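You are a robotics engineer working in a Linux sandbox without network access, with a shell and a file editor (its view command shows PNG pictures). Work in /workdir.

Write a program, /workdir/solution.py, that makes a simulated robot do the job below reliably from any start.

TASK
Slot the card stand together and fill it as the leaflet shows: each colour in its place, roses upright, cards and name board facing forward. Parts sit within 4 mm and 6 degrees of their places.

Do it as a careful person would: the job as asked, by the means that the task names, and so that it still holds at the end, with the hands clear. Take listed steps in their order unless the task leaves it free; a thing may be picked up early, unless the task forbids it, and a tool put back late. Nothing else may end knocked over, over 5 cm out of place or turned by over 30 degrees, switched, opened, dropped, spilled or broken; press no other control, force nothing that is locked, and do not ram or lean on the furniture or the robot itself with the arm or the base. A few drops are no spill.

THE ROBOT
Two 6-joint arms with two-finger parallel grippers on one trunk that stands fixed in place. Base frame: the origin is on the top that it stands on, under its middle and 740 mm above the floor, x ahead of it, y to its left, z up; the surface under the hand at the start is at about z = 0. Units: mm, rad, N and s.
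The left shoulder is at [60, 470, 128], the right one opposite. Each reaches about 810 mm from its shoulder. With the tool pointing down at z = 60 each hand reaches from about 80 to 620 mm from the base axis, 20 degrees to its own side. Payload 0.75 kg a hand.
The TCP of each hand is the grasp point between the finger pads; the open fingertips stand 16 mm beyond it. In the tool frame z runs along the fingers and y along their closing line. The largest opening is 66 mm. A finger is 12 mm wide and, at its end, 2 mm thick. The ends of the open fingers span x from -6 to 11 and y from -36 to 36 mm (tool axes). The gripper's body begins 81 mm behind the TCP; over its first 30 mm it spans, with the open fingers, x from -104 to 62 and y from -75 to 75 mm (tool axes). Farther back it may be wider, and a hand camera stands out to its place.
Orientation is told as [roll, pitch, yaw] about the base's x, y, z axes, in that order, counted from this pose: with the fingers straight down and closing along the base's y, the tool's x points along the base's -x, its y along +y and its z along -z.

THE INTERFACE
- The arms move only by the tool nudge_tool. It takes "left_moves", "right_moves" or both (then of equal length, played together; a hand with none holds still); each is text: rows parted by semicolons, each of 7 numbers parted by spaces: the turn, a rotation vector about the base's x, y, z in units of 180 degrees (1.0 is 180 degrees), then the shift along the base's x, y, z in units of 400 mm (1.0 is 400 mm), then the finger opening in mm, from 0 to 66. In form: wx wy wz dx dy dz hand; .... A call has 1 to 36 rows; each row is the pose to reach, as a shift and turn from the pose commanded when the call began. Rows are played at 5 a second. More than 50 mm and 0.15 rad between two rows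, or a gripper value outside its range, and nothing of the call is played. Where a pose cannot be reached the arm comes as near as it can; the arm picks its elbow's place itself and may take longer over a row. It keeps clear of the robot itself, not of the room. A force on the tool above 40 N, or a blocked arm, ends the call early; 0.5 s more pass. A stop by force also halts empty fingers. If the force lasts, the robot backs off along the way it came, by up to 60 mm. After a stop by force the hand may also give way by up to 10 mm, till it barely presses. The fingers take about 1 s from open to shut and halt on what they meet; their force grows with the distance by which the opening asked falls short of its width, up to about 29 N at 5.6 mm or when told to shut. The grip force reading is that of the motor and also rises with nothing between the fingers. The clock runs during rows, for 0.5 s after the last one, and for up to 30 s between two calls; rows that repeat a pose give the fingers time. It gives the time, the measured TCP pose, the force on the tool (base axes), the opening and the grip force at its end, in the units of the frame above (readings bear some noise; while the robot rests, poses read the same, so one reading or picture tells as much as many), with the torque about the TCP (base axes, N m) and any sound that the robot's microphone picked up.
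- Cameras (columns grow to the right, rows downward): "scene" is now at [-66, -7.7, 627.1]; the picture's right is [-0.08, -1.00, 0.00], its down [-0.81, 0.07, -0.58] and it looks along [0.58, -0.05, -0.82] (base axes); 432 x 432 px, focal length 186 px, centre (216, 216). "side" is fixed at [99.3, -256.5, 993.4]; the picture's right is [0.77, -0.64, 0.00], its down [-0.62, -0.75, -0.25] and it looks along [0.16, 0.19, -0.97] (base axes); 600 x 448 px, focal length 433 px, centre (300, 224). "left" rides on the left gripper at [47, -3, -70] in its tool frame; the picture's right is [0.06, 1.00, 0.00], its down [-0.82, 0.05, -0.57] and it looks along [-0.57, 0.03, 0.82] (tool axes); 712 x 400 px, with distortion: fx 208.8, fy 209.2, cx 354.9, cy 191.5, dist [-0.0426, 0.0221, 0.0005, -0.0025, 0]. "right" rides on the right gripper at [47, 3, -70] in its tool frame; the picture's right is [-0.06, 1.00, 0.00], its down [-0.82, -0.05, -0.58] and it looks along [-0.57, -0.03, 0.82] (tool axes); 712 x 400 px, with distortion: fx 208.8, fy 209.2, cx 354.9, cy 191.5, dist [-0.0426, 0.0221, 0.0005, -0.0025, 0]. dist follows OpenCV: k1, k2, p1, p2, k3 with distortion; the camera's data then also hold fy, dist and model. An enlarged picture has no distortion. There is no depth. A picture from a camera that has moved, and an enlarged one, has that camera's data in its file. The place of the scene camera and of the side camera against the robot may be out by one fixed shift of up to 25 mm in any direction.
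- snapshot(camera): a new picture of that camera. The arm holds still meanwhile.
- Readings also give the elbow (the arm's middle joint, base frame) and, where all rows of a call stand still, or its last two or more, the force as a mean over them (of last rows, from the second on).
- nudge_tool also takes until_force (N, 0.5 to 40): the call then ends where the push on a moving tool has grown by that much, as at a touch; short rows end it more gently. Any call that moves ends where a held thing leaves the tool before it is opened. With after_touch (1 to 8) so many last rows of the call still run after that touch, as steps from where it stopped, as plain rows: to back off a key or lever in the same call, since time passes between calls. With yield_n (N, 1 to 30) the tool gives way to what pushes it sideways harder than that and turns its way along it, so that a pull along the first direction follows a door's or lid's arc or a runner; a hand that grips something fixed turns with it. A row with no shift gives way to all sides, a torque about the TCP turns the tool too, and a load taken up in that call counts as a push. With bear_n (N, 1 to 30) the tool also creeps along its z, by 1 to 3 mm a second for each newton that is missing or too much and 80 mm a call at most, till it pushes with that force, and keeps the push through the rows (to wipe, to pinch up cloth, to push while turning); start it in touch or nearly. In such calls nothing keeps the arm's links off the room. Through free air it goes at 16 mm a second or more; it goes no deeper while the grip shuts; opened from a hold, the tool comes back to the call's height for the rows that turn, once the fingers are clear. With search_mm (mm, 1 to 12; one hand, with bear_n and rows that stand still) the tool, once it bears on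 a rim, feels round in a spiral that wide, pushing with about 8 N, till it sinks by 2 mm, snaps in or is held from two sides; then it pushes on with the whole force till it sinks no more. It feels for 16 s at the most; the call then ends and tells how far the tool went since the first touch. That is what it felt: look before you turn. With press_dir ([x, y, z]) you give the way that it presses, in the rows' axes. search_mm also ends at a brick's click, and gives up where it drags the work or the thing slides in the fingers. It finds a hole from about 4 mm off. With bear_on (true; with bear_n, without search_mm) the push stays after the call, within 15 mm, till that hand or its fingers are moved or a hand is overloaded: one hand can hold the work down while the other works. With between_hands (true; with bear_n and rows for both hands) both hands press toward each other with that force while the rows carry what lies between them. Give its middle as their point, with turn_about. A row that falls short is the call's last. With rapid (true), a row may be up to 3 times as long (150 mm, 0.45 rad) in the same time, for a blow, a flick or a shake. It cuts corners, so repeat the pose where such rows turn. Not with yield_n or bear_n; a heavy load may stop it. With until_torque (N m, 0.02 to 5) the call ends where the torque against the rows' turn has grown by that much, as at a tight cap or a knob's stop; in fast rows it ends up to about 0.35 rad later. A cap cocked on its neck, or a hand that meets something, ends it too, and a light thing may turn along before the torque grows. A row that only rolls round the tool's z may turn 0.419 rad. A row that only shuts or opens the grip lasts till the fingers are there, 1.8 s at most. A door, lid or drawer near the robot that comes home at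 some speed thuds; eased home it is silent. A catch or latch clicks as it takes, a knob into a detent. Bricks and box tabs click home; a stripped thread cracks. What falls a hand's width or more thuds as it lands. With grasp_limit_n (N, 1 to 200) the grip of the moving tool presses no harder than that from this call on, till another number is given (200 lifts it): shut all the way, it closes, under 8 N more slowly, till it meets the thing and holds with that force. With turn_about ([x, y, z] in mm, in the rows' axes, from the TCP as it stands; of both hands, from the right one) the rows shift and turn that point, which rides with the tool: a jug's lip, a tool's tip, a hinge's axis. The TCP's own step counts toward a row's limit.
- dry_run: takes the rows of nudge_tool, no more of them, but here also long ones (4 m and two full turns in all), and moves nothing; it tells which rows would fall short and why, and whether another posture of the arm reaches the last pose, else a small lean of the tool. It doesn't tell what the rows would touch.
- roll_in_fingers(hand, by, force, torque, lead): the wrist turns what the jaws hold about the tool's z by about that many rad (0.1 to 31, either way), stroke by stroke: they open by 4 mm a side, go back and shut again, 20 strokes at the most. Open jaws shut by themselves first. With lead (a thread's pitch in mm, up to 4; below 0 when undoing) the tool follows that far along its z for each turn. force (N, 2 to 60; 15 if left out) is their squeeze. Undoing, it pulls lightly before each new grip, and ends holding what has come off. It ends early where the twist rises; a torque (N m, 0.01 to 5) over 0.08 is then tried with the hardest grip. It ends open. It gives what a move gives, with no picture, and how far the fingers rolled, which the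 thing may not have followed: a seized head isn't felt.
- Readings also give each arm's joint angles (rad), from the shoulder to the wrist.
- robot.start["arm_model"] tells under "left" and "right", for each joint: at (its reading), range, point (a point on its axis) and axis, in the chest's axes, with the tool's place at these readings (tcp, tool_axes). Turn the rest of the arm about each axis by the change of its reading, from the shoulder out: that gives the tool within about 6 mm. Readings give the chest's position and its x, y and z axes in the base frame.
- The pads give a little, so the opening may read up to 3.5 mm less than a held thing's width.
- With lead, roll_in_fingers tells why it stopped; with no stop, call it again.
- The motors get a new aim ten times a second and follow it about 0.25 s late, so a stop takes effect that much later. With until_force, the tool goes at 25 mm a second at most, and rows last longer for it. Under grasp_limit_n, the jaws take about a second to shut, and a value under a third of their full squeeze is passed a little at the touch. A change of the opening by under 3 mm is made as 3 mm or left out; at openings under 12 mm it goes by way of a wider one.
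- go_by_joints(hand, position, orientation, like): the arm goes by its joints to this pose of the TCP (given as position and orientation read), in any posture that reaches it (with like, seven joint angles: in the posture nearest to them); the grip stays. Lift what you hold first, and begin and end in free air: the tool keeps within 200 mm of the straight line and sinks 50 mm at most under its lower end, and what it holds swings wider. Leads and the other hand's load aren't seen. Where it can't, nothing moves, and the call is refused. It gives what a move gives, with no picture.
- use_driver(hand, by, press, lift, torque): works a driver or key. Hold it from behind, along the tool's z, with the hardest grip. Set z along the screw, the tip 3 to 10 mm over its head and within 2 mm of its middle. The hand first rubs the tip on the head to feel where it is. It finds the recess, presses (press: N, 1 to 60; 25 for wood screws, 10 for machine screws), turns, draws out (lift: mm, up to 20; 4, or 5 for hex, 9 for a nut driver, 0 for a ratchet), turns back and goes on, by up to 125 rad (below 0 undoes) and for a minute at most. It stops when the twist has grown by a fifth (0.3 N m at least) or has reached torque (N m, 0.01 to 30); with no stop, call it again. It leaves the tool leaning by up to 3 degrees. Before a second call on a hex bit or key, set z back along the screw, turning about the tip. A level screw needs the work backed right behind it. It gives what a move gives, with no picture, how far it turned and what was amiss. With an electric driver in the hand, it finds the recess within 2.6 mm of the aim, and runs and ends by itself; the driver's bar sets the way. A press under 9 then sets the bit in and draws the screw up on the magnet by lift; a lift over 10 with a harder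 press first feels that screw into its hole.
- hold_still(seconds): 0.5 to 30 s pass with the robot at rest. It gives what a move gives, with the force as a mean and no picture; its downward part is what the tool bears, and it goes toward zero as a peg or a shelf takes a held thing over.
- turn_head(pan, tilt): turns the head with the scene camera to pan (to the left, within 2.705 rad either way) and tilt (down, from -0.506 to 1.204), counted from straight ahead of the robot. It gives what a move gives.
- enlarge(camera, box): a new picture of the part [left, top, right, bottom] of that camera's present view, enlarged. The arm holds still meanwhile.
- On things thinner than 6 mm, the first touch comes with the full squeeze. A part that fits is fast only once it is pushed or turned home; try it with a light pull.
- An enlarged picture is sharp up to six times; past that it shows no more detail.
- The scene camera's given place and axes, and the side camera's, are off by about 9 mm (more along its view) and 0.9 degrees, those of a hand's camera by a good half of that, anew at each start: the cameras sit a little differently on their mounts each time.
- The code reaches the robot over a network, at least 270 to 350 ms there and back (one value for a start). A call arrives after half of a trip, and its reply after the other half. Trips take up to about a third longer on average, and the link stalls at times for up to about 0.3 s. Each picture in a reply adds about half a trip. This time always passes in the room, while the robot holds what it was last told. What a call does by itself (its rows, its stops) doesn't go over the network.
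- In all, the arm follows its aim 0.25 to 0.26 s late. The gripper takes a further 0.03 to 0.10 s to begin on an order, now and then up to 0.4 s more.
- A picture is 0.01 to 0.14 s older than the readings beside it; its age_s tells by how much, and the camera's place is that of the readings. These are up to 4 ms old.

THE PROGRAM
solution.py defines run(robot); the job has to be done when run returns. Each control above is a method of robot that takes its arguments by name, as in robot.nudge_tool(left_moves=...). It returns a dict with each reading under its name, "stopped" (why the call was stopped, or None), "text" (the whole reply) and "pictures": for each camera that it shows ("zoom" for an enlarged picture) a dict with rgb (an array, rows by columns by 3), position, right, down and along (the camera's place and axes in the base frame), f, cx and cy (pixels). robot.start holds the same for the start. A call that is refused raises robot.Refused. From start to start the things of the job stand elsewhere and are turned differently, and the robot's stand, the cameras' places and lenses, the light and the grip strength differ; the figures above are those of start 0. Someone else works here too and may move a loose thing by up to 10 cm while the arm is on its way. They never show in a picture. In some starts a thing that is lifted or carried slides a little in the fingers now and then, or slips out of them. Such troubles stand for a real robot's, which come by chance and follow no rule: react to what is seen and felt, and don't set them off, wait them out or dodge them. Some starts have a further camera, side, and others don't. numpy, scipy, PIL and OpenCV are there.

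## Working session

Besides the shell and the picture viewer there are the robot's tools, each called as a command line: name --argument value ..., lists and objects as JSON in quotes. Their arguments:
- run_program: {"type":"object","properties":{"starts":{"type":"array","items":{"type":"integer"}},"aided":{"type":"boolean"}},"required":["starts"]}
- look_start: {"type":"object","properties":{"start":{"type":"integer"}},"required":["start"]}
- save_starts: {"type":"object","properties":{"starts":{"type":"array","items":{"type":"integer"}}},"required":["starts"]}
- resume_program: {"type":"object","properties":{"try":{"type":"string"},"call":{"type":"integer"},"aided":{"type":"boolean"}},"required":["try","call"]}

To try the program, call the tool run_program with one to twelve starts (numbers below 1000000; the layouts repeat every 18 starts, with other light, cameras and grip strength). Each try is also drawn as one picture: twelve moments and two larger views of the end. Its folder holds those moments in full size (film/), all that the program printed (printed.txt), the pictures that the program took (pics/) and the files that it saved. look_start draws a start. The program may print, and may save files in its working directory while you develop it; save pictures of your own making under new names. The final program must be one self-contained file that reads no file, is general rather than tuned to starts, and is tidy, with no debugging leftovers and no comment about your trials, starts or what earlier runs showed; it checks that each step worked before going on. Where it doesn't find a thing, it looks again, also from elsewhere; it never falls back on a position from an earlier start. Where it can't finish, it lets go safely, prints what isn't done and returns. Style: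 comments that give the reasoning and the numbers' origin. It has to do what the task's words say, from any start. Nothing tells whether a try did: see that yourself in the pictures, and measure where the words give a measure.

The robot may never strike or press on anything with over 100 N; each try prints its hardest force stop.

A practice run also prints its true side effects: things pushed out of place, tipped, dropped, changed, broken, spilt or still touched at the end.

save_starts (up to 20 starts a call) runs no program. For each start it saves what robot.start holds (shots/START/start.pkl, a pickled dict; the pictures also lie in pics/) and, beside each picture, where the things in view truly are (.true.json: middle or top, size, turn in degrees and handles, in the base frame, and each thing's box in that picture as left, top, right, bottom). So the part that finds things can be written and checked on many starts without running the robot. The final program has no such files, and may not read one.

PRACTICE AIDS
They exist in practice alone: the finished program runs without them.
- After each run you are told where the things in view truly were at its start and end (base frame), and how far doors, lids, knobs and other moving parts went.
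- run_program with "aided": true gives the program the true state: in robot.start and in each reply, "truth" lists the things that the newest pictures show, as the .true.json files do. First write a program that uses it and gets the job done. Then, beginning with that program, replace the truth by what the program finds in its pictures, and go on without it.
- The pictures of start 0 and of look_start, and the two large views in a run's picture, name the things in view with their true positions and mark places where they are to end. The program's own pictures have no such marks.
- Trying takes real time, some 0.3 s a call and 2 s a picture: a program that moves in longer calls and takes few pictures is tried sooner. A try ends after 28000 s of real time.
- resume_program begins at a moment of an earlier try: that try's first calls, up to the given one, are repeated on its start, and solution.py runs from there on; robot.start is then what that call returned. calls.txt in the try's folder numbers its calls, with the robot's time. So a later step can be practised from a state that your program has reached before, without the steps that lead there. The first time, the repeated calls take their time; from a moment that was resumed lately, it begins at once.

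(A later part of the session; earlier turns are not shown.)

```bash
cd /workdir/dev; wc -l p*.py h_dev.py; cat p1_geom.py p2_parts.py
```

```text
   268 p1_geom.py
    85 p2_parts.py
   415 p3_vision.py
   280 p4_arm.py
   436 p5_plan.py
   222 p6_find.py
   510 p7_job.py
    10 plot.py
    73 h_dev.py
  2299 total
import functools
import itertools
from dataclasses import dataclass, replace

import cv2
import numpy as np
from scipy.optimize import linear_sum_assignment
from scipy.sparse.csgraph import dijkstra
from scipy.spatial.transform import Rotation

cv2.setNumThreads(1)
DEG = np.pi / 180
UP = np.array([0.0, 0, 1])
HALF_TURN = np.diag([-1.0, -1, 1, 1])
ANY_TURNS = Rotation.random(500, random_state=0).as_matrix()


# ----------------------------------------------------------------------------
# Poses (4 x 4 matrices, mm)
# ----------------------------------------------------------------------------

def turn(vector):
    return cv2.Rodrigues(np.asarray(vector, float))[0]


def turn_vector(matrix):
    return Rotation.from_matrix(matrix[:3, :3]).as_rotvec()


def pose(place=(0, 0, 0), rotation=(0, 0, 0)):
    """The pose with this place and rotation (a matrix or a rotation vector)."""
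    out = np.eye(4)
    out[:3, :3] = rotation if np.ndim(rotation) == 2 else turn(rotation)
    out[:3, 3] = place
    return out


def poses_about(pivot, rotations, places):
    """A stack of poses with these rotations that put a point of the posed thing at these places."""
    out = np.tile(np.eye(4), (len(rotations), 1, 1))
    out[:, :3, :3], out[:, :3, 3] = rotations, places - rotations @ pivot
    return out


def all_poses(pivot, rotations, places):
    """The same, for every rotation at every place."""
    return poses_about(pivot, np.repeat(rotations, len(places), axis=0), np.tile(places, (len(rotations), 1)))


def flat(x, y, yaw, z=0.0):
    return pose((x, y, z), (0, 0, yaw))


def inv(p):
    return pose(-p[:3, :3].T @ p[:3, 3], p[:3, :3].T)


def apply(p, points):
    return np.asarray(points, float) @ p[:3, :3].T + p[:3, 3]


def carried(poses, pieces):
    """Pieces (m, 8, 3) at each of n poses: (n, m, 8, 3)."""
    return pieces @ np.swapaxes(poses[:, None, :3, :3], -1, -2) + poses[:, None, None, :3, 3]


def shifted(p, shift):
    return pose(shift) @ p


def backed(tool, far):
    """A tool pose drawn back along its fingers."""
    return tool @ pose((0, 0, -far))


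def twist(p):
    return np.r_[p[:3, 3], turn_vector(p)]


def adjoint(p):
    """Carries a small shift and turn from a pose's own axes into those it is given in."""
    out = np.zeros((6, 6))
    x, y, z = p[:3, 3]
    out[:3, :3] = out[3:, 3:] = p[:3, :3]
    out[:3, 3:] = np.array([[0, -z, y], [z, 0, -x], [-y, x, 0]]) @ p[:3, :3]
    return out


def angle_between(a, b):
    return np.linalg.norm(turn_vector(inv(a) @ b))


def yaw_of(p):
    return np.arctan2(p[1, 0], p[0, 0])


def unit(v):
    return v / np.maximum(np.linalg.norm(v, axis=-1, keepdims=True), 1e-9)


def between(a, b, share):
    """The pose that lies this share of the way from a to b."""
    step = turn_vector(b[:3, :3] @ a[:3, :3].T)
    return pose(a[:3, 3] + share * (b[:3, 3] - a[:3, 3]), turn(share * step) @ a[:3, :3])


# ----------------------------------------------------------------------------
# Shapes: unions of convex six-sided pieces
# ----------------------------------------------------------------------------

CORNER_BITS = np.array(list(itertools.product((0, 1), repeat=3)))
PIECE_EDGES = [(a, a | bit) for a in range(8) for bit in (1, 2, 4) if not a & bit]


def taper(low, high, z0, z1):
    """A piece with the section low = (x0, x1, y0, y1) at z0 and high at z1."""
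    return np.array([[(low, high)[k][i], (low, high)[k][2 + j], (z0, z1)[k]]
                     for i, j, k in CORNER_BITS], float)


def box(x0, x1, y0, y1, z0, z1):
    return taper((x0, x1, y0, y1), (x0, x1, y0, y1), z0, z1)


def planes_of(piece):
    """Outward normals and offsets of the six sides."""
    planes = []
    for axis, end in itertools.product(range(3), (0, 1)):
        side = piece[CORNER_BITS[:, axis] == end]
        normal = unit(np.cross(side[3] - side[0], side[2] - side[1]))
        normal *= np.sign(normal @ (side.mean(0) - piece.mean(0)))
        planes.append([*normal, normal @ side.mean(0)])
    return np.array(planes)


def carve(block, cuts):
    """The boxes that are left of a block when the cuts are taken out of it."""
    left = [tuple(block)]
    for cut in cuts:
        rests = []
        for rest in left:
            rest = list(rest)
            if any(cut[i] >= rest[i + 1] or cut[i + 1] <= rest[i] for i in (0, 2, 4)):
                rests.append(rest)
                continue
            for i in (4, 2, 0):
                if cut[i] > rest[i]:
                    rests.append(rest[:i + 1] + [cut[i]] + rest[i + 2:])
                    rest[i] = cut[i]
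                if cut[i + 1] < rest[i + 1]:
                    rests.append(rest[:i] + [cut[i + 1]] + rest[i + 1:])
                    rest[i + 1] = cut[i + 1]
        left = rests
    return [box(*rest) for rest in left]


class Shape:
    """The edges are what pictures are fitted to, the solid what the arms keep clear of,
    and the plain pieces are where the shape's own colour shows."""

    def __init__(self, pieces, hollows=(), outline=True):
        self.pieces = np.array(pieces)
        self.planes = np.array([planes_of(piece) for piece in pieces])
        self.low = self.pieces.min((0, 1))
        self.high = self.pieces.max((0, 1))
        self.middle = (self.low + self.high) / 2
        self.corners = box(*np.c_[self.low, self.high].ravel())
        self.hull = planes_of(self.corners)[None]
        self.hollows = np.reshape(hollows, (-1, 3, 2))
        self.solid = self.plain = self.pieces
        self.edges = self.find_edges() if outline else np.zeros((0, 2, 3))

    def distance(self, points):
        """How far points lie outside (never too much), below 0 inside."""
        heights = points @ self.planes[..., :3].reshape(-1, 3).T - self.planes[..., 3].ravel()
        return heights.reshape(len(points), -1, 6).max(2).min(1)

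    def symmetries(self):
        """The turns about its middle that leave it about the same box to look at."""
        size, turns = self.high - self.low, Rotation.create_group("O").as_matrix().round()
        return poses_about(self.middle, turns[abs(abs(turns) @ size - size).max(1) < 5], self.middle)

    def find_edges(self):
        """The creases of the union: stretches of the pieces' edges round which
        the solid fills neither half of a small ring nor all of it."""
        ring = (np.arange(16) + 0.5) * np.pi / 8
        lines = {}
        for piece in self.pieces:
            for a, b in piece[PIECE_EDGES]:
                along = unit(b - a)
                across = unit(np.cross(along, np.eye(3)[np.argmin(abs(along))]))
                circle = 0.1 * (np.outer(np.cos(ring), across) + np.outer(np.sin(ring), np.cross(along, across)))
                foot = a - (a @ along) * along
                marks = np.unique(np.clip(self.pieces.reshape(-1, 3) @ along, a @ along, b @ along).round(2))
                for start, end in zip(marks, marks[1:]):
                    filled = (self.distance(foot + (start + end) / 2 * along + circle) < 1e-6).sum()
                    if filled not in (8, 16):
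                        lines.setdefault(tuple(np.r_[foot, along].round(3) + 0.0), []).append([start, end])
        edges = []
        for line, spans in lines.items():
            joined = []
            for start, end in sorted(spans):
                if joined and start <= joined[-1][1] + 0.01:
                    joined[-1][1] = max(end, joined[-1][1])
                else:
                    joined.append([start, end])
            edges += [line[:3] + np.outer(span, line[3:]) for span in joined if span[1] - span[0] > 2]
        return np.array(edges)

    def cast(self, origin, rays):
        """Where rays from one origin first meet the shape: their length factors
        (inf for a miss) and the normals there."""
        reach = np.full(len(rays), np.inf)
        normals = np.zeros((len(rays), 3))
        within = ((origin >= self.low) & (origin <= self.high)).all()
        near = np.flatnonzero(np.isfinite(enter(self.hull, origin, rays)[0][:, 0]) | within)
        if len(near):
            lengths, sides = enter(self.planes, origin, rays[near])
            first = lengths.argmin(1)
            rows = np.arange(len(near))
            reach[near] = lengths[rows, first]
            normals[near] = self.planes[first, sides[rows, first], :3]
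        return reach, normals


def enter(planes, origin, rays):
    """For each ray and convex piece: where it goes in, and through which side."""
    slopes = (rays @ planes[..., :3].reshape(-1, 3).T).reshape(len(rays), -1, 6)
    slopes[slopes == 0] = 1e-12
    crossings = (planes[..., 3] - planes[..., :3] @ origin) / slopes
    inward = np.where(slopes < 0, crossings, -np.inf)
    first = inward.max(2)
    last = np.where(slopes > 0, crossings, np.inf).min(2)
    return np.where((first <= last) & (first > 0), first, np.inf), inward.argmax(2)


def slotted(width, depth, height, slots=(), notches=()):
    """A block on its bottom centre. Slots (x, y, length, width, depth) are cut
    from above, notches (x, width, depth) from below and right across."""
    cuts = [(x - a / 2, x + a / 2, y - b / 2, y + b / 2, height - d, height + 1) for x, y, a, b, d in slots]
    under = [(x - a / 2, x + a / 2, -depth, depth, -1, d) for x, a, d in notches]
    shape = Shape(carve((-width / 2, width / 2, -depth / 2, depth / 2, 0, height), cuts + under), cuts)
    shape.solid = shape.corners[None]
    return shape


def gaps(a, b):
    """How far apart convex pieces a[i] and b[i] are at the least, by the best separating axis."""
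    edges = [piece[:, [4, 2, 1]] - piece[:, :1] for piece in (a, b)]
    fans = edges + [piece[:, [3, 5, 6]] - piece[:, 7:] for piece in (a, b)]
    axes = [np.cross(fan, np.roll(fan, 1, 1)) for fan in fans]
    axes.append(np.cross(edges[0][:, :, None], edges[1][:, None]).reshape(-1, 9, 3))
    axes = np.swapaxes(unit(np.concatenate(axes, 1) + 1e-6 * UP), 1, 2)
    a, b = a @ axes, b @ axes
    return np.maximum(b.min(1) - a.max(1), a.min(1) - b.max(1)).max(1)


def clearance(moving, fixed, most=45.0):
    """For pieces (n, m, 8, 3), the gap to the nearest of the fixed pieces: (n, m)."""
    out = np.full(moving.shape[:2], most)
    low, high = moving.min(2)[:, :, None], moving.max(2)[:, :, None]
    for first in range(0, len(moving), 40):
        rows = slice(first, first + 40)
        apart = np.maximum(low[rows] - fixed.max(1), fixed.min(1) - high[rows]).max(-1)
        n, m, k = np.nonzero(apart < most)
        np.minimum.at(out[rows], (n, m), np.maximum(gaps(moving[rows][n, m], fixed[k]), apart[n, m, k]))
    return out


# ----------------------------------------------------------------------------
# The kit. Sizes are measured from close-up pictures of the parts. Every part has
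# its origin at its bottom centre and the stand's axes: x to the right as seen
# from the front, y from the front to the back, z up.
# ----------------------------------------------------------------------------

PANEL_X = 70.0      # the panels, and all notches that take them, are at +-70
JOINT = 6.8         # width of a slot or notch for a 6 mm board
CARD_X = 50.2       # middles of the two card slots of a ledge
CARD_DEPTH = 18.0
BASE_TOP = 19.0
PANEL_FOOT = 6.0    # floor of the base's slots


def stepped_panel():
    """The side panel as columns (front, back, height); posts have a 1 mm bevel."""
    seats = [(-62.4, -55.6, 20), (-49.6, -22.8, 24), (-17.0, 9.8, 54), (15.6, 42.4, 84), (51.0, 57.8, 102)]
    posts = [(-70, -62.4, 32), (-55.6, -49.6, 32), (-22.8, -17.0, 62), (9.8, 15.6, 92),
             (42.4, 51.0, 118), (57.8, 70, 118)]
    pieces = [box(-3, 3, a, b, 0, top) for a, b, top in seats]
    for a, b, top in posts:
        pieces.append(box(-3, 3, a, b, 0, top - 1))
        pieces.append(taper((-3, 3, a, b), (-2, 2, a + 1, b - 1), top - 1, top))
    shape = Shape(pieces)
    shape.solid = np.array([box(-3, 3, a, b, 0, top) for a, b, top in seats + posts])
    return shape


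def notches(depth):
    return [(x, JOINT, depth) for x in (-PANEL_X, PANEL_X)]


BASE = slotted(224, 162, BASE_TOP, [(x, 0, JOINT, 142, BASE_TOP - PANEL_FOOT) for x in (-PANEL_X, PANEL_X)])
PANEL = stepped_panel()
RAIL = slotted(208, 6, 40, notches=notches(14))
BOARD = slotted(208, 6, 32, notches=notches(6))
LEDGE = slotted(208, 26, 30, [(x, 0, 92.4, 4.4, CARD_DEPTH) for x in (-CARD_X, CARD_X)], notches(7))
CARD = slotted(90, 3, 90)
CARD.plain = np.array([box(-43, 43, -1, 1, 78, 88), box(-43, -36, -1, 1, 50, 78), box(36, 43, -1, 1, 50, 78)])

# The three blocks in which the parts stand ready.
PANEL_BLOCK = slotted(72, 160, 16, [(x, 0, 7.5, 144, 11) for x in (-22, 22)])
BOARD_BLOCK = slotted(110, 68, 13, [(0, y, 112, 7.5, 8) for y in (-21, 21)])
CARD_BLOCK = slotted(212, 148, 20, [(x, y, 94, 4.4, 15) for x in (-54, 54) for y in (-60, 0, 60)])

# The leaflet, on the middle of its lower edge; it leans back on a foot.
LEAFLET = Shape([taper((-210, 210, 0, 2), (-210, 210, 134, 136), 0, 265)])
LEAFLET.plain = np.array([taper((-205, 205, 2, 3), (-205, 205, 10, 11), 4, 20)])
LEAFLET.solid = np.array([taper((-210, 210, 0, 193), (-210, 210, 134, 140), 0, 265)])

# Colours (RGB) of faces that look up, in a picture in which the table has TABLE.
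TABLE = np.array([125.0, 150, 175])
PALE_WOOD, DARK_WOOD, TEAL, BLACK = (180, 160, 122), (147, 118, 82), (55, 125, 125), (30, 31, 34)
PAPER = (225, 232, 236)
CARD_COLOURS = {"purple": (128, 108, 185), "red": (165, 60, 62), "blue": (100, 145, 205),
                "green": (90, 132, 85), "pink": (195, 130, 150), "yellow": (200, 172, 70)}

# A finger in tool axes, its inner face at y = 0: a wedge whose 10 x 1.6 mm end lies
# 16 mm beyond the TCP. Slopes are from the outlines in the hand cameras' pictures.
TIP_Z = 16.0
TIP = np.array([3.6, 0, TIP_Z])
WIDEST = 66.0


def finger_section(up):
    return -1.4 - 0.37 * up, 8.6 + 0.19 * up, 0.1 * up, 1.6 + 0.47 * up


FINGER_WEDGE = taper(finger_section(48), finger_section(0), TIP_Z - 48, TIP_Z)
FINGER_ROOT = [taper((-28, 28, 6.5, 27), finger_section(48), -48, TIP_Z - 48), box(-26, 28, 6.5, 27, -81, -48)]
FINGERS = {side: Shape([FINGER_WEDGE * [1, side, 1]]) for side in (1, -1)}
FINGER_ROOTS = {side: Shape([piece * [1, side, 1] for piece in FINGER_ROOT], outline=False) for side in (1, -1)}
# Behind the fingers: their rail, the camera housings on either side, and the wrist.
PALM = Shape([box(-38, 32, -75, 75, -122, -81), box(-120, -38, -26, 26, -140, -81),
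              box(32, 62, -20, 20, -122, -81), box(-45, 40, -38, 38, -225, -122)], outline=False)
FOREARM = Shape([box(-30, 30, -32, 32, -35, 320)], outline=False)
UPPER_ARM = Shape([box(-25, 40, -42, 42, 0, 320)], outline=False)


def hand_pieces(width):
    """Both fingers at this opening, and the palm, in tool axes."""
    fingers = [np.r_[FINGERS[side].solid, FINGER_ROOTS[side].solid] + (0, side * width / 2, 0) for side in (1, -1)]
    return np.concatenate(fingers + [PALM.solid])
```

```bash
cd /workdir/dev; cat p3_vision.py
```

```text
# ----------------------------------------------------------------------------
# Vision: the known shapes are fitted to the edges in the pictures. Cameras, hands
# and parts are frames in one tree, with one joint covariance (a Kalman filter).
# ----------------------------------------------------------------------------

def spread(mm, degrees):
    """Standard deviations of a pose: one number or three for each half."""
    return np.r_[np.broadcast_to(mm, 3), np.broadcast_to(degrees, 3) * DEG]


class Frame:
    def __init__(self, name, parent, local, shape=None, colour=BLACK):
        self.name, self.parent, self.local = name, parent, local
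        self.shape, self.colour = shape, np.array(colour, float)
        self.free = []      # which of its three shifts and three turns are unknowns
        self.slot = None    # their rows of the covariance

    @property
    def world(self):
        return self.local if self.parent is None else self.parent.world @ self.local

    @property
    def corners(self):
        return apply(self.world, self.shape.corners)

    @property
    def middle(self):
        return apply(self.world, self.shape.middle)

    def chain(self):
        return [self] + ([] if self.parent is None else self.parent.chain())


class Lens:
    """A pinhole camera on a frame of the model."""

    def __init__(self, camera, size, focal, centre):
        self.camera, self.size, self.focal, self.centre = camera, size, focal, centre

    def project(self, points):
        """Pixels of points that are given in the camera's frame."""
        return points[..., :2] / np.maximum(points[..., 2:], 1e-3) * self.focal + self.centre

    def pixels(self, points):
        return self.project(apply(inv(self.camera.world), points))

    def rays(self, pixels):
        return np.c_[(pixels - self.centre) / self.focal, np.ones(len(pixels))]

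    def inside(self, pixels, margin=3):
        return ((pixels >= margin) & (pixels < self.size - 1 - margin)).all(-1)

    def window(self, points):
        """The corner and size of the part of the picture that shows these points."""
        pixels = np.clip(self.pixels(points), 0, self.size)
        # Enlarging gains nothing past six times.
        size = self.size * np.clip((np.ptp(pixels, axis=0) / self.size).max() * 1.05, 1 / 6, 1)
        return np.clip((pixels.min(0) + pixels.max(0) - size) / 2, 0, self.size - size), size

    def zoomed(self, points):
        corner, size = self.window(points)
        scale = self.size / size
        return Lens(self.camera, self.size, self.focal * scale, (self.centre - corner) * scale)


class View(Lens):
    """An enlarged picture; these have no distortion. The gain takes out its colour cast."""

    def __init__(self, picture, camera, gain=1):
        # Pixel centres are at whole numbers here, and half a pixel further in the camera's data.
        super().__init__(camera, np.array(picture["rgb"].shape[1::-1]),
                         np.array([picture["f"], picture.get("fy", picture["f"])], float),
                         np.array([picture["cx"], picture["cy"]]) - 0.5)
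        self.rgb = picture["rgb"]
        self.image = cv2.GaussianBlur((self.rgb * gain).astype(np.float32), (0, 0), 0.7)

    def colours(self, pixels):
        grid = pixels.reshape(len(pixels), -1, 2).astype(np.float32)
        out = cv2.remap(self.image, grid, None, cv2.INTER_LINEAR, borderMode=cv2.BORDER_REPLICATE)
        return out.reshape(pixels.shape[:-1] + (3,))

    def gain(self):
        """What would give the table its usual colour; it is the bluest thing in the workplace."""
        pixels = self.pixels(np.mgrid[0:600:12, -450:450:12, 0:1].reshape(3, -1).T)
        seen = self.colours(pixels[self.inside(pixels), None])[:, 0]
        seen = seen[seen[:, 2] > 0.6 * np.percentile(seen[:, 2], 80)]
        blueness = seen[:, 2] / (seen[:, 0] + 1)
        return TABLE / np.median(seen[blueness >= np.percentile(blueness, 30)], axis=0)


def tones(rgb):
    """Log colours with brightness played down, since shadows change it and leave the hue."""
    logs = np.log(rgb + 12)
    return logs - 0.7 * logs.mean(-1, keepdims=True)


class Samples:
    """Points on visible edges, as arrays with one row for each."""

    def __init__(self, **arrays):
        self.__dict__.update(arrays)

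    def __len__(self):
        return len(self.pixel)

    def __getitem__(self, rows):
        return Samples(**{key: value[rows] for key, value in self.__dict__.items()})


class Model:
    """All frames, how well each is known, and the fit to pictures."""

    def __init__(self):
        self.frames = []
        self.covariance = np.zeros((0, 0))
        self.random = np.random.default_rng(0)

    def add(self, frame, sigma=None, free=range(6)):
        self.frames.append(frame)
        if sigma is not None:
            count = len(self.covariance)
            frame.free, frame.slot = list(free), slice(count, count + len(free))
            self.covariance = np.pad(self.covariance, (0, len(free)))
            self.loosen(frame, sigma)
        return frame

    def loosen(self, frame, sigma, about=np.eye(4)):
        """Allow for a frame having moved, by shifts and turns of a pose that rides on it."""
        root = (adjoint(about) * sigma)[frame.free]
        self.covariance[frame.slot, frame.slot] += root @ root.T

    def fade(self, frame, keep, sigma, rest=np.eye(4)):
        """Let a frame's offset from its place of rest partly die away, and a new one arise."""
        frame.local = between(rest, frame.local, keep)
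        self.covariance[frame.slot] *= keep
        self.covariance[:, frame.slot] *= keep
        self.loosen(frame, sigma * np.sqrt(1 - keep ** 2))

    def reset(self, frame, parent, local, sigma, about=np.eye(4)):
        """Hang a frame anew, forgetting what was known of it."""
        frame.parent, frame.local = parent, local
        self.covariance[frame.slot] = 0
        self.covariance[:, frame.slot] = 0
        self.loosen(frame, sigma, about)

    def turn_round(self, frame, by=HALF_TURN):
        """Count another side of a thing that looks the same from both as its front."""
        frame.local = frame.local @ by
        change = adjoint(inv(by))
        self.covariance[frame.slot] = change @ self.covariance[frame.slot]
        self.covariance[:, frame.slot] = self.covariance[:, frame.slot] @ change.T

    def best_of(self, trials, enough=np.inf):
        """Run trials, each from the present state, until one scores enough, and keep the state
        that the best one leaves. A trial is a function that gives its score."""
        before = self.state()
        best = -np.inf, before
        for trial in trials:
            self.restore(before)
            best = max(best, (trial(), self.state()), key=lambda result: result[0])
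            if best[0] > enough:
                break
        self.restore(best[1])
        return best[0]

    def state(self):
        return [(frame, frame.parent, frame.local) for frame in self.frames], self.covariance.copy()

    def restore(self, state):
        for frame, parent, local in state[0]:
            frame.parent, frame.local = parent, local
        self.covariance = state[1].copy()

    def displace(self, state, change):
        for frame, _, local in state[0]:
            if frame.slot is not None:
                step = np.zeros(6)
                step[frame.free] = change[frame.slot]
                frame.local = local @ pose(step[:3], step[3:])

    def motion(self, frame, observer):
        """How the unknowns move a frame against an observer: 6 rows (shift of the
        observer's origin and turn, in its axes) by one column for each unknown."""
        out = np.zeros((6, len(self.covariance)))
        to_observer = inv(observer.world)
        for sign, chain in ((1, frame.chain()), (-1, observer.chain())):
            for link in chain:
                if link.slot is not None:
                    seen = to_observer @ link.world
                    out[:, link.slot] += sign * adjoint(seen)[:, link.free]
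        return out

    def doubt(self, frame, other):
        """Standard deviations of a frame's pose against another, in its own axes."""
        rows = self.motion(other, frame)
        return np.sqrt(np.diag(rows @ self.covariance @ rows.T))

    def trace(self, view, rays, shading=0.38):
        """Depth and expected colour along rays of a view. The light comes from above:
        upright faces are darker than tops by about this share."""
        camera = view.camera.world
        depth = np.full(len(rays), np.inf)
        colour = np.tile(TABLE, (len(rays), 1))
        for body in self.frames:
            if body.shape is None:
                continue
            placed = body.world
            local = inv(placed) @ camera
            directions = rays @ local[:3, :3].T
            reach, normals = body.shape.cast(local[:3, 3], directions)
            hit = np.flatnonzero(reach < depth)
            if len(hit):
                depth[hit] = reach[hit]
                shade = 1 - shading * (1 - np.clip(normals[hit] @ placed[2, :3], -0.5, 1))
                points = local[:3, 3] + reach[hit, None] * directions[hit] + 0.05 * normals[hit]
                for hollow in body.shape.hollows:
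                    within = ((points > hollow[:, 0]) & (points < hollow[:, 1])).all(1)
                    shade[within & (points[:, 2] < body.shape.high[2])] = 0.3
                colour[hit] = shade[:, None] * body.colour
        return depth, colour

    def samples(self, view, bodies, spacing=7.0, most=12):
        """Points on the edges of the bodies that this view should show."""
        to_camera = inv(view.camera.world)
        found = []
        for index, body in enumerate(bodies):
            edges = apply(to_camera @ body.world, body.shape.edges)
            # Spread the points evenly over the stretch of each edge that is in the picture.
            shares = np.linspace(0, 1, 33)
            dense = edges[:, :1] + shares[:, None] * (edges[:, 1:] - edges[:, :1])
            pixels = view.project(dense)
            shown = view.inside(pixels) & (dense[..., 2] > 15)
            first, last = shown.argmax(1), 32 - shown[:, ::-1].argmax(1)
            rows = np.arange(len(edges))
            a, b = dense[rows, first], dense[rows, last]
            line = pixels[rows, last] - pixels[rows, first]
            length = np.linalg.norm(line, axis=1) * shown.any(1)
            counts = np.where(length < 5, 0, np.clip(length / spacing, 1, most)).astype(int)
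            edge = np.repeat(rows, counts)
            share = (np.arange(len(edge)) - np.repeat(counts.cumsum() - counts, counts) + 0.5) / counts[edge]
            share = share * a[edge, 2] / (share * a[edge, 2] + (1 - share) * b[edge, 2])
            found.append((a[edge] + share[:, None] * (b - a)[edge], unit(line[edge]), np.full(len(edge), index),
                          np.clip(length[edge] / counts[edge] * 0.3, 1, 4), counts[edge]))
        point, along, owner, stretch, count = (np.concatenate(column) for column in zip(*found))
        normal = along[:, ::-1] * [-1, 1]
        out = Samples(point=point, pixel=view.project(point), normal=normal, owner=owner, stretch=stretch,
                      weight=np.minimum(1, np.sqrt(3 / count)))
        if not len(out):
            return out
        out = out[self.trace(view, view.rays(out.pixel))[0] > out.point[:, 2] - 0.7]
        if not len(out):
            return out
        sides = self.trace(view, view.rays(np.r_[out.pixel + 1.5 * out.normal, out.pixel - 1.5 * out.normal]))
        ahead, behind = np.split(sides[1], 2)
        out.contrast = tones(ahead) - tones(behind)
        # Where both sides have the same colour there may be no edge to see.
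        return out[np.linalg.norm(out.contrast, axis=1) > 0.06]

    def jacobian(self, view, bodies, samples):
        """Pixels by which each unknown moves each sample across its edge."""
        scaled = samples.normal * view.focal / samples.point[:, 2:]
        gradient = np.c_[scaled, -(scaled * samples.point[:, :2]).sum(1) / samples.point[:, 2]]
        lever = np.c_[gradient, np.cross(samples.point, gradient)]
        out = np.zeros((len(samples), len(self.covariance)))
        for index in np.unique(samples.owner):
            rows = samples.owner == index
            out[rows] = lever[rows] @ self.motion(bodies[index], view.camera)
        return out

    def foreseen(self, lens, bodies, noise):
        """The covariance that would be left if the bodies' edges were seen where they are
        expected, give or take so many pixels."""
        samples = self.samples(lens, bodies, spacing=14, most=6)
        if not len(samples):
            return self.covariance
        plain = np.minimum(1, np.linalg.norm(samples.contrast, axis=1) / 0.4)
        rows = self.jacobian(lens, bodies, samples) * (plain * np.sqrt(samples.weight) / noise)[:, None]
        return np.linalg.solve(np.eye(len(rows.T)) + self.covariance @ rows.T @ rows, self.covariance)

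    def fit(self, views, bodies, groups=None):
        """Fit to views taken with nothing moved in between. Groups of bodies are
        searched for in turn, each narrowing the search for the next; then all are
        polished together. Gives {body: (share of its samples that match, their number)}."""
        state = self.state()
        prior = self.covariance
        change = np.zeros(len(prior))
        evidence = {}

        def posterior(items):
            information = sum((item[0] for item in items), 0 * prior)
            covariance = np.linalg.solve(np.eye(len(prior)) + prior @ information, prior)
            covariance = (covariance + covariance.T) / 2
            return covariance @ sum((item[1] for item in items), 0 * change), covariance

        def solve():
            change[:], self.covariance = posterior(evidence.values())
            self.displace(state, change)

        def gather(view, group, samples, rows, offset, weight):
            for index, body in enumerate(group):
                weighted = rows.T * (weight * (samples.owner == index))
                evidence[view, body] = weighted @ rows, weighted @ (offset + rows @ change)

        for view in views:
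            for group in groups or [bodies]:
                for _ in range(3):
                    samples = self.samples(view, group)
                    if len(samples) < 6:
                        break
                    rows = self.jacobian(view, group, samples)
                    mean, known = posterior([item for (seen, body), item in evidence.items()
                                             if seen is not view or body not in group])
                    offset, weight = search(view, samples, rows, mean - change, known, self.random)
                    before = change.copy()
                    gather(view, group, samples, rows, offset, weight)
                    solve()
                    if np.percentile(abs(rows @ (change - before)), 90) < 4:
                        break
        for tolerance in (1.6, 1.0):
            quality = {body: np.zeros(2) for body in bodies}
            for view in views:
                samples = self.samples(view, bodies)
                if not len(samples):
                    continue
                places, strengths = edge_candidates(view, samples, 5)
                offset, match = nearest(places, strengths, np.zeros(len(samples)), tolerance)
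                gather(view, bodies, samples, self.jacobian(view, bodies, samples), offset,
                       match * samples.weight / EDGE_NOISE ** 2)
                for index, body in enumerate(bodies):
                    counts = samples.weight ** 2 * (samples.owner == index)     # long edges count for no more
                    quality[body] += counts @ (match > 0.2), counts.sum()
            solve()
        return {body: (hits / max(count, 1), count) for body, (hits, count) in quality.items()}


EDGE_NOISE = 0.8    # px; more than one sample scatters by, since neighbours err alike


def edge_candidates(view, samples, reach, keep=6):
    """Colour steps across each sample's edge, within reach pixels: where they are,
    and how well (0 to 1) each suits the step that is expected there."""
    steps = np.arange(-reach - 3, reach + 4)
    along = samples.normal[:, ::-1] * [1, -1] * samples.stretch[:, None]
    pixels = samples.pixel[:, None] + steps[:, None] * samples.normal[:, None]
    profile = sum(view.colours(pixels + k * along[:, None]) for k in (-1, -0.5, 0, 0.5, 1)) / 5
    slope = np.linalg.norm(profile[:, 2:] - profile[:, :-2], axis=2)
    left, middle, right = slope[:, 1:-3], slope[:, 2:-2], slope[:, 3:-1]
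    peak = (middle >= left) & (middle > right) & view.inside(pixels[:, 3:-3], 2)
    places = steps[3:-3] + 0.5 * (right - left) / np.maximum(2 * middle - left - right, 1e-6) * peak
    shades = tones(profile)
    step = shades[:, 5:-1] - shades[:, 1:-5]
    agreement = (unit(step) * unit(samples.contrast)[:, None]).sum(2)
    # Steps under about 6 grey levels are grain, of the wood or of the camera.
    strengths = peak * middle ** 2 / (middle ** 2 + 80) * np.clip(0.35 + 0.85 * agreement, 0.03, 1)
    best = np.argsort(-strengths, axis=1)[:, :keep]
    return np.take_along_axis(places, best, 1), np.take_along_axis(strengths, best, 1)


def nearest(places, strengths, expected, tolerance):
    """For each sample the candidate that best suits the expected place, and how well."""
    misses = (places - expected[..., None]) / np.expand_dims(tolerance, -1)
    matches = strengths / (1 + misses ** 2 / 2) ** 2
    best = matches.argmax(-1)[..., None]
    return (np.take_along_axis(np.broadcast_to(places, matches.shape), best, -1)[..., 0],
            np.take_along_axis(matches, best, -1)[..., 0])


def search(view, samples, rows, mean, covariance, random, crowd=160):
    """Tell which picture edge belongs to which sample where the pose is too
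    uncertain to take the nearest. Many guesses each tie a few random samples to
    edges; the guess that explains most of the other samples wins."""
    used = np.flatnonzero(abs(rows).max(0) > 0)
    sizes, axes = np.linalg.eigh(covariance[np.ix_(used, used)])
    full = rows[:, used] @ (axes * np.sqrt(np.maximum(sizes, 0)))
    sizes, axes = np.linalg.eigh(full.T @ full)
    count = int(np.clip((sizes > 0.1 * len(rows)).sum(), 1, 12))
    modes = full @ axes[:, -count:]
    centre = rows @ mean
    sigma = np.linalg.norm(full, axis=1)
    noise = np.sqrt(0.8 + np.maximum(sigma ** 2 - (modes ** 2).sum(1), 0))
    reach = int(np.clip(np.percentile(abs(centre) + 3 * sigma, 90), 5, 60))
    places, strengths = edge_candidates(view, samples, reach, keep=4 + reach // 6)
    places = places - centre[:, None]
    guesses = np.zeros((crowd, count))
    doubts = np.tile(np.eye(count), (crowd, 1, 1))
    judges = random.permutation(len(rows))[:200]

    def scores(guesses, tolerance, rows):
        match = nearest(places[rows], strengths[rows], guesses @ modes[rows].T, tolerance * noise[rows])[1]
        return match @ samples.weight[rows] * len(modes) / len(match.T) - 0.7 * (guesses ** 2).sum(1)

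    for stage in range(3 if reach > 8 else 1):
        for _ in range(count + 2):
            pick = random.choice(len(rows), crowd, p=samples.weight / samples.weight.sum())
            gain = np.einsum("hij,hj->hi", doubts, modes[pick])
            variance = (gain * modes[pick]).sum(1) + noise[pick] ** 2
            misses = places[pick] - (guesses * modes[pick]).sum(1)[:, None]
            odds = strengths[pick] ** 2 * np.exp(-misses ** 2 / (2 * variance[:, None]))
            choice = (np.c_[odds, np.full(crowd, 0.04)] / random.exponential(size=(crowd, odds.shape[1] + 1))).argmax(1)
            tied = choice < odds.shape[1]
            share = gain * (tied / variance)[:, None]
            guesses += share * misses[np.arange(crowd), choice * tied, None]
            doubts -= share[:, :, None] * gain[:, None]
        best = np.argsort(-scores(guesses, (2.5, 1.8, 1.4)[stage], judges))[:crowd // 4]
        guesses, doubts = np.tile(guesses[best], (4, 1)), np.tile(doubts[best], (4, 1, 1))
    guesses = np.r_[guesses[:12], np.zeros((1, count))]
    for tolerance in (2.0, 1.5, 1.2):
        offset, match = nearest(places, strengths, guesses @ modes.T, tolerance * noise)
        weighted = modes.T * (match * samples.weight / noise ** 2)[:, None]
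        guesses = np.linalg.solve(weighted @ modes + np.eye(count), weighted @ offset[..., None])[..., 0]
    winner = guesses[scores(guesses, 1.0, slice(None)).argmax()]
    offset, match = nearest(places, strengths, modes @ winner, 1.2 * noise)
    return offset + centre, match * samples.weight / (1.5 * noise) ** 2
```

```bash
cd /workdir/dev; cat p4_arm.py
```

```text
# ----------------------------------------------------------------------------
# Arms. Link lengths are those of robot.start["arm_model"]. The readings are off by
# fixed errors (of the arm's mount and of each joint's zero), which the fit learns.
# ----------------------------------------------------------------------------

SHOULDER = np.array([60.0, 470, 128])
# For each joint: the step to it from the one before, and its axis.
JOINTS = [((0, 0, 0), 2), ((0, 0, 0), 1), ((60, 0, 300), 1), ((0, 0, 0), 2), ((0, 0, 300), 1), ((0, 0, 0), 2)]
UPPER, LOWER, WRIST = np.hypot(60, 300), 300.0, 200.0
ZERO_DOUBT = (1.6, 0.6, 0.6, 3.5, 2.0, 2.2)     # degrees; the wrist is off by most
# Within the joints' ranges, and clear of a straight elbow or wrist.
JOINT_LOW = np.array([-2.6, -1.5, 0.33, -1.9, 0.25, -3.0])
JOINT_HIGH = np.array([2.6, 1.17, 2.85, 1.9, 2.15, 3.0])
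DOWN = np.diag([-1.0, 1, -1])       # the tool's axes at roll = pitch = yaw = 0
# Friction holds a joint this far (rad) behind its command, whichever way it goes.
DEAD_BAND = np.array([3, 11, 6, 4, 5, 4]) / 1000
LEVERS = np.array([500, 500, 400, 200, 250, 120])   # mm that the hand or its load goes for a radian


def link_poses(angles):
    """Each joint's pose against the one before; angles may be a stack of postures."""
    angles = np.asarray(angles, float)
    links = np.zeros(angles.shape + (4, 4)) + np.eye(4)
    for joint, (step, axis) in enumerate(JOINTS):
        i, j = (axis + 1) % 3, (axis + 2) % 3
        link = links[..., joint, :, :]
        link[..., i, i] = link[..., j, j] = np.cos(angles[..., joint])
        link[..., j, i] = np.sin(angles[..., joint])
        link[..., i, j] = -link[..., j, i]
        link[..., :3, 3] = step
    return links


def chain_poses(mount, angles):
    """Poses of the six links and of the tool."""
    links = np.moveaxis(link_poses(angles), -3, 0)
    return list(itertools.accumulate([mount, *links, pose((0, 0, WRIST))], np.matmul))[1:]


def joint_angles(mount, tools):
    """The elbow-up posture for each tool pose; out of reach, the elbow comes out straight."""
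    local = inv(mount) @ tools
    wrist = local[..., :3, 3] - WRIST * local[..., :3, 2]
    far = np.linalg.norm(wrist, axis=-1)
    lean = np.arctan2(np.hypot(wrist[..., 0], wrist[..., 1]), wrist[..., 2])
    at_shoulder, at_wrist = (np.arccos(np.clip((a * a + far ** 2 - b * b) / (2 * a * far), -1, 1))
                             for a, b in ((UPPER, LOWER), (LOWER, UPPER)))
    angles = np.zeros(far.shape + (6,))
    angles[..., 0] = np.arctan2(wrist[..., 1], wrist[..., 0])
    angles[..., 1] = lean - at_shoulder - np.arctan2(60, 300)
    angles[..., 2] = lean + at_wrist - angles[..., 1]
    rest = np.swapaxes(chain_poses(np.eye(4), angles)[2][..., :3, :3], -1, -2) @ local[..., :3, :3]
    angles[..., 3] = np.arctan2(rest[..., 1, 2], rest[..., 0, 2])
    angles[..., 4] = np.arccos(np.clip(rest[..., 2, 2], -1, 1))
    angles[..., 5] = np.arctan2(rest[..., 2, 1], -rest[..., 2, 0])
    return angles


def slack(angles):
    """How far (rad) a posture is inside the limits."""
    return np.minimum(angles - JOINT_LOW, JOINT_HIGH - angles).min(-1)


def camera_pose(picture):
    axes = Rotation.from_matrix(np.c_[picture["right"], picture["down"], picture["along"]]).as_matrix()
    return pose(picture["position"], axes)


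class Stopped(Exception):
    """A move was cut short: by a force on the tool, a pose out of reach, or the load leaving it."""


class Arm:
    def __init__(self, model, name, start):
        self.model, self.name = model, name
        self.side = 1 if name == "left" else -1
        self.shoulder = pose(SHOULDER * [1, self.side, 1])
        self.mount = parent = model.add(Frame("mount", None, self.shoulder), spread(2.5, (0.4, 0.4, 0.8)))
        self.links, self.zeros = [], []
        for (_, axis), doubt in zip(JOINTS, ZERO_DOUBT):
            self.links.append(model.add(Frame("link", parent, np.eye(4))))
            parent = model.add(Frame("zero", self.links[-1], np.eye(4)), spread(0, doubt), free=[3 + axis])
            self.zeros.append(parent)
        flange = model.add(Frame("flange", parent, pose((0, 0, WRIST))))
        self.hand = model.add(Frame("hand", flange, np.eye(4)), self.WOBBLE)
        self.aim = self.tool_reading(start)
        self.lens = inv(self.aim) @ camera_pose(start["pictures"][name])
        self.camera = model.add(Frame(name, self.hand, self.lens), spread(4, 0.5))
        self.fingers = [model.add(Frame("finger", self.hand, np.eye(4), FINGERS[side])) for side in (1, -1)]
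        for finger, side in zip(self.fingers, (1, -1)):
            model.add(Frame("root", finger, np.eye(4), FINGER_ROOTS[side]))
        for parent, shape in ((self.hand, PALM), (self.zeros[3], FOREARM), (self.zeros[1], UPPER_ARM)):
            model.add(Frame("arm", parent, np.eye(4), shape))
        self.angles = joint_angles(self.shoulder, self.aim)
        # The rows count from the commanded pose, which no reading tells: it is kept here.
        self.aim[:3, :3] = DOWN
        self.wanted = self.angles           # the posture that the last command was to give
        self.way = np.zeros(6)              # the way in which each joint went last
        self.sag = np.zeros(6)              # by how much the command has to make up for gravity
        self.opening = WIDEST
        self.held = None
        self.read(start)

    WOBBLE = spread(0.35, 0.08)     # what the fixed errors leave unexplained

    def tool_reading(self, reply):
        axes = Rotation.from_euler("xyz", reply[self.name + "_orientation"]).as_matrix()
        return pose(reply[self.name + "_position"], axes @ DOWN)

    def set_tool(self, reading):
        before = chain_poses(self.shoulder, self.angles)[-1]
        moved = np.linalg.norm(twist(inv(before) @ reading) * [1, 1, 1, 200, 200, 200])
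        self.model.fade(self.hand, np.exp(-(moved + 1) / 150), self.WOBBLE)
        self.angles = joint_angles(self.shoulder, reading)
        self.set_links(self.angles)

    def set_links(self, angles):
        for link, local in zip(self.links, link_poses(angles)):
            link.local = local

    def read(self, reply):
        self.set_tool(self.tool_reading(reply))
        self.width = reply[self.name + "_width"]
        self.force = np.array(reply[self.name + "_force"], float)
        for finger, side in zip(self.fingers, (1, -1)):
            finger.local = pose((0, side * self.width / 2, 0))

    @property
    def zero_errors(self):
        return np.array([turn_vector(zero.local)[axis] for zero, (_, axis) in zip(self.zeros, JOINTS)])

    def posture(self, tools):
        """The joint readings at which the tool truly has these poses."""
        return joint_angles(self.mount.world, tools @ inv(self.hand.local)) - self.zero_errors

    def chain(self, angles):
        """Where the links and the tool truly are at these joint readings."""
        poses = chain_poses(self.mount.world, angles + self.zero_errors)
        return poses[:-1] + [poses[-1] @ self.hand.local]

    def command(self, angles, may_turn=True):
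        """The pose to ask for so that the joints go on to these readings."""
        step = angles - self.wanted
        self.way = np.where(may_turn & (abs(step) > 3e-4), np.sign(step), self.way)
        self.wanted = angles
        return chain_poses(self.shoulder, angles + self.sag + self.way * DEAD_BAND)[-1]

    def learn_sag(self, share):
        """After a move through free air, what the joints fall short by is put down to gravity."""
        self.sag = np.clip(self.sag + share * (self.wanted - self.angles), -0.06, 0.06)

    def rows(self, aims):
        """The text for nudge_tool that leads through these commanded poses."""
        steps = [np.r_[turn_vector(aim[:3, :3] @ self.aim[:3, :3].T) / np.pi, (aim - self.aim)[:3, 3] / 400]
                 for aim in aims]
        return ";".join(" ".join(f"{value:.6f}" for value in step) + f" {self.opening:.1f}" for step in steps)

    def bulk(self, postures, width, load=None):
        """The pieces of forearm, hand and load at each posture."""
        poses = self.chain(postures)
        hand = hand_pieces(width) if load is None else np.r_[hand_pieces(width), load]
        return np.concatenate([carried(poses[3], FOREARM.solid), carried(poses[-1], hand)], 1)

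    @property
    def load(self):
        return None if self.held is None else apply(self.held.local, self.held.shape.solid)


def spaced(first, last, step, turn_step):
    """Poses from after the first to the last, in even steps of at most this size."""
    way = twist(inv(first) @ last)
    count = int(np.ceil(max(np.linalg.norm(way[:3]) / step, np.linalg.norm(way[3:]) / turn_step, 1e-6)))
    return [between(first, last, (k + 1) / count) for k in range(count)]


class Cell:
    """The robot with its cameras, and the model that is kept in step with it."""

    def __init__(self, robot):
        self.robot, self.model = robot, Model()
        start = robot.start
        self.left, self.right = self.arms = [Arm(self.model, name, start) for name in ("left", "right")]
        self.scene = self.model.add(Frame("scene", None, camera_pose(start["pictures"]["scene"])),
                                    spread((13, 13, 20), 0.8))
        self.lenses = {camera: View(start["pictures"][camera.name], camera)
                       for camera in (self.scene, self.left.camera, self.right.camera)}
        self.gains = {camera: view.gain() for camera, view in self.lenses.items()}

    def other(self, arm):
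        return self.arms[arm is self.left]

    @property
    def holder(self):
        return next((arm for arm in self.arms if arm.held), None)

    def play(self, arm, aims):
        """Send commanded poses, with rows put in between where they are far apart."""
        aims = [step for before, aim in zip([arm.aim] + aims, aims) for step in spaced(before, aim, 45, 0.14)]
        # 20 rows turn by less than half a turn, so the rotation vectors never wrap.
        for first in range(0, len(aims), 20):
            batch = aims[first:first + 20]
            reply = self.robot.nudge_tool(**{arm.name + "_moves": arm.rows(batch)})
            arm.aim = batch[-1]
            for each in self.arms:
                each.read(reply)
            if reply["stopped"] or "out of reach" in reply["text"]:
                say('STOPPED', reply['stopped'], tw(arm.hand.world), arm.force, arm.width)  #DEV
                # After a stop the commanded pose is the measured one.
                arm.aim, arm.wanted, arm.way = arm.tool_reading(reply), arm.angles, np.zeros(6)
                raise Stopped(reply["stopped"] or "a pose was out of reach")

    def follow(self, arm, postures, may_turn=True):
        self.play(arm, [arm.command(angles, may_turn) for angles in postures])

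    def travel(self, arm, path):
        """Go from posture to posture, easing in and out so that the soft joints keep to the way."""
        postures = []
        for first, last in zip(path, path[1:]):
            count = int(np.linalg.norm((last - first) * LEVERS) / 30) + 3
            postures += [first + (last - first) * (1 - np.cos(np.pi * (k + 1) / count)) / 2 for k in range(count)]
        self.follow(arm, postures)
        arm.learn_sag(0.8)

    def line(self, arm, goal, step=12, may_turn=True):
        """Move the tool straight to a true pose."""
        self.follow(arm, arm.posture(np.array(spaced(arm.chain(arm.wanted)[-1], goal, step, 0.1))), may_turn)

    def slide(self, arm, shift, step=12, may_turn=True):
        """Shift the tool from where it was last sent."""
        self.line(arm, shifted(arm.chain(arm.wanted)[-1], shift), step, may_turn)

    def grip(self, arm, opening):
        arm.opening = opening
        self.play(arm, [arm.aim] * 2)

    def dip(self, arm, back, goal, onward):
        """Draw back to one posture, then come in to the goal with each joint going the way in
        which it is to go on. Coming in the same way each time leaves the joints' friction in
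        the same state, so what is missed once can be made up for the next time. Joints that
        would hardly move, or the wrong way, are drawn back further and come in early."""
        way = np.where(onward - goal < -1e-3, -1, 1)
        run_up = np.maximum(way * (goal - back), 0)
        rests = np.array([1, 0.77, 0.55, 0.32, 0.18, 0.09, 0])[:, None]
        way_in = goal - way * (rests * run_up + np.maximum(2 * rests - 1, 0) * np.maximum(DEAD_BAND - run_up, 0))
        self.follow(arm, [*np.linspace(arm.wanted, way_in[0], 4)[1:], *way_in])

    def settle(self, arm, tools, points, tolerance, tries=5):
        """Dip until points of the tool are near enough (mm) to their goals. The three poses of
        the tool are those that the dip comes from, ends at, and is to go on to. Gives False
        where something seems to hold the tool up: a free dip falls short by under 6 mm."""
        back, goal, _ = tools
        line = unit((goal - back)[:3, 3])
        for count in range(tries):
            self.dip(arm, *arm.posture(np.array(tools)))
            misses = apply(goal, points) - apply(arm.hand.world, points)
            along = misses @ line
            across = np.linalg.norm(misses - np.outer(along, line), axis=1).max()
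            say('  dip across %.2f' % across, 'along', along, 'joints', (arm.wanted - arm.angles) * 1000, 'way', arm.way.astype(int), 'sag', arm.sag * 1000)  #DEV
            if max(across, along.max()) > 6:
                return False
            # The joints stick and slip, so a dip ends anywhere within 2 mm along its line.
            excess = max(across / tolerance, abs(along).max() / 2.2)
            if excess < 1 + 0.15 * count or count == tries - 1:
                return True
            arm.learn_sag(0.9 if across > 2 or abs(along).max() > 4 else 0.5)

    def picture(self, camera, points=None):
        """An enlarged picture that shows these points, or else the whole view."""
        lens = self.lenses[camera]
        corner, size = (np.zeros(2), lens.size) if points is None else lens.window(points)
        reply = self.robot.enlarge(camera=camera.name, box=[int(round(edge)) for edge in (*corner, *corner + size)])
        picture = reply["pictures"]["zoom"]
        for arm in self.arms:
            if camera is arm.camera:
                # The arm creeps between readings; the picture tells where it was by then.
                say('   creep', tw(inv(arm.chain(arm.angles)[-1]) @ arm.chain(joint_angles(arm.shoulder, camera_pose(picture) @ inv(arm.lens)))[-1]), arm.name)  #DEV
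                arm.set_tool(camera_pose(picture) @ inv(arm.lens))
        return View(picture, camera, self.gains[camera])
```

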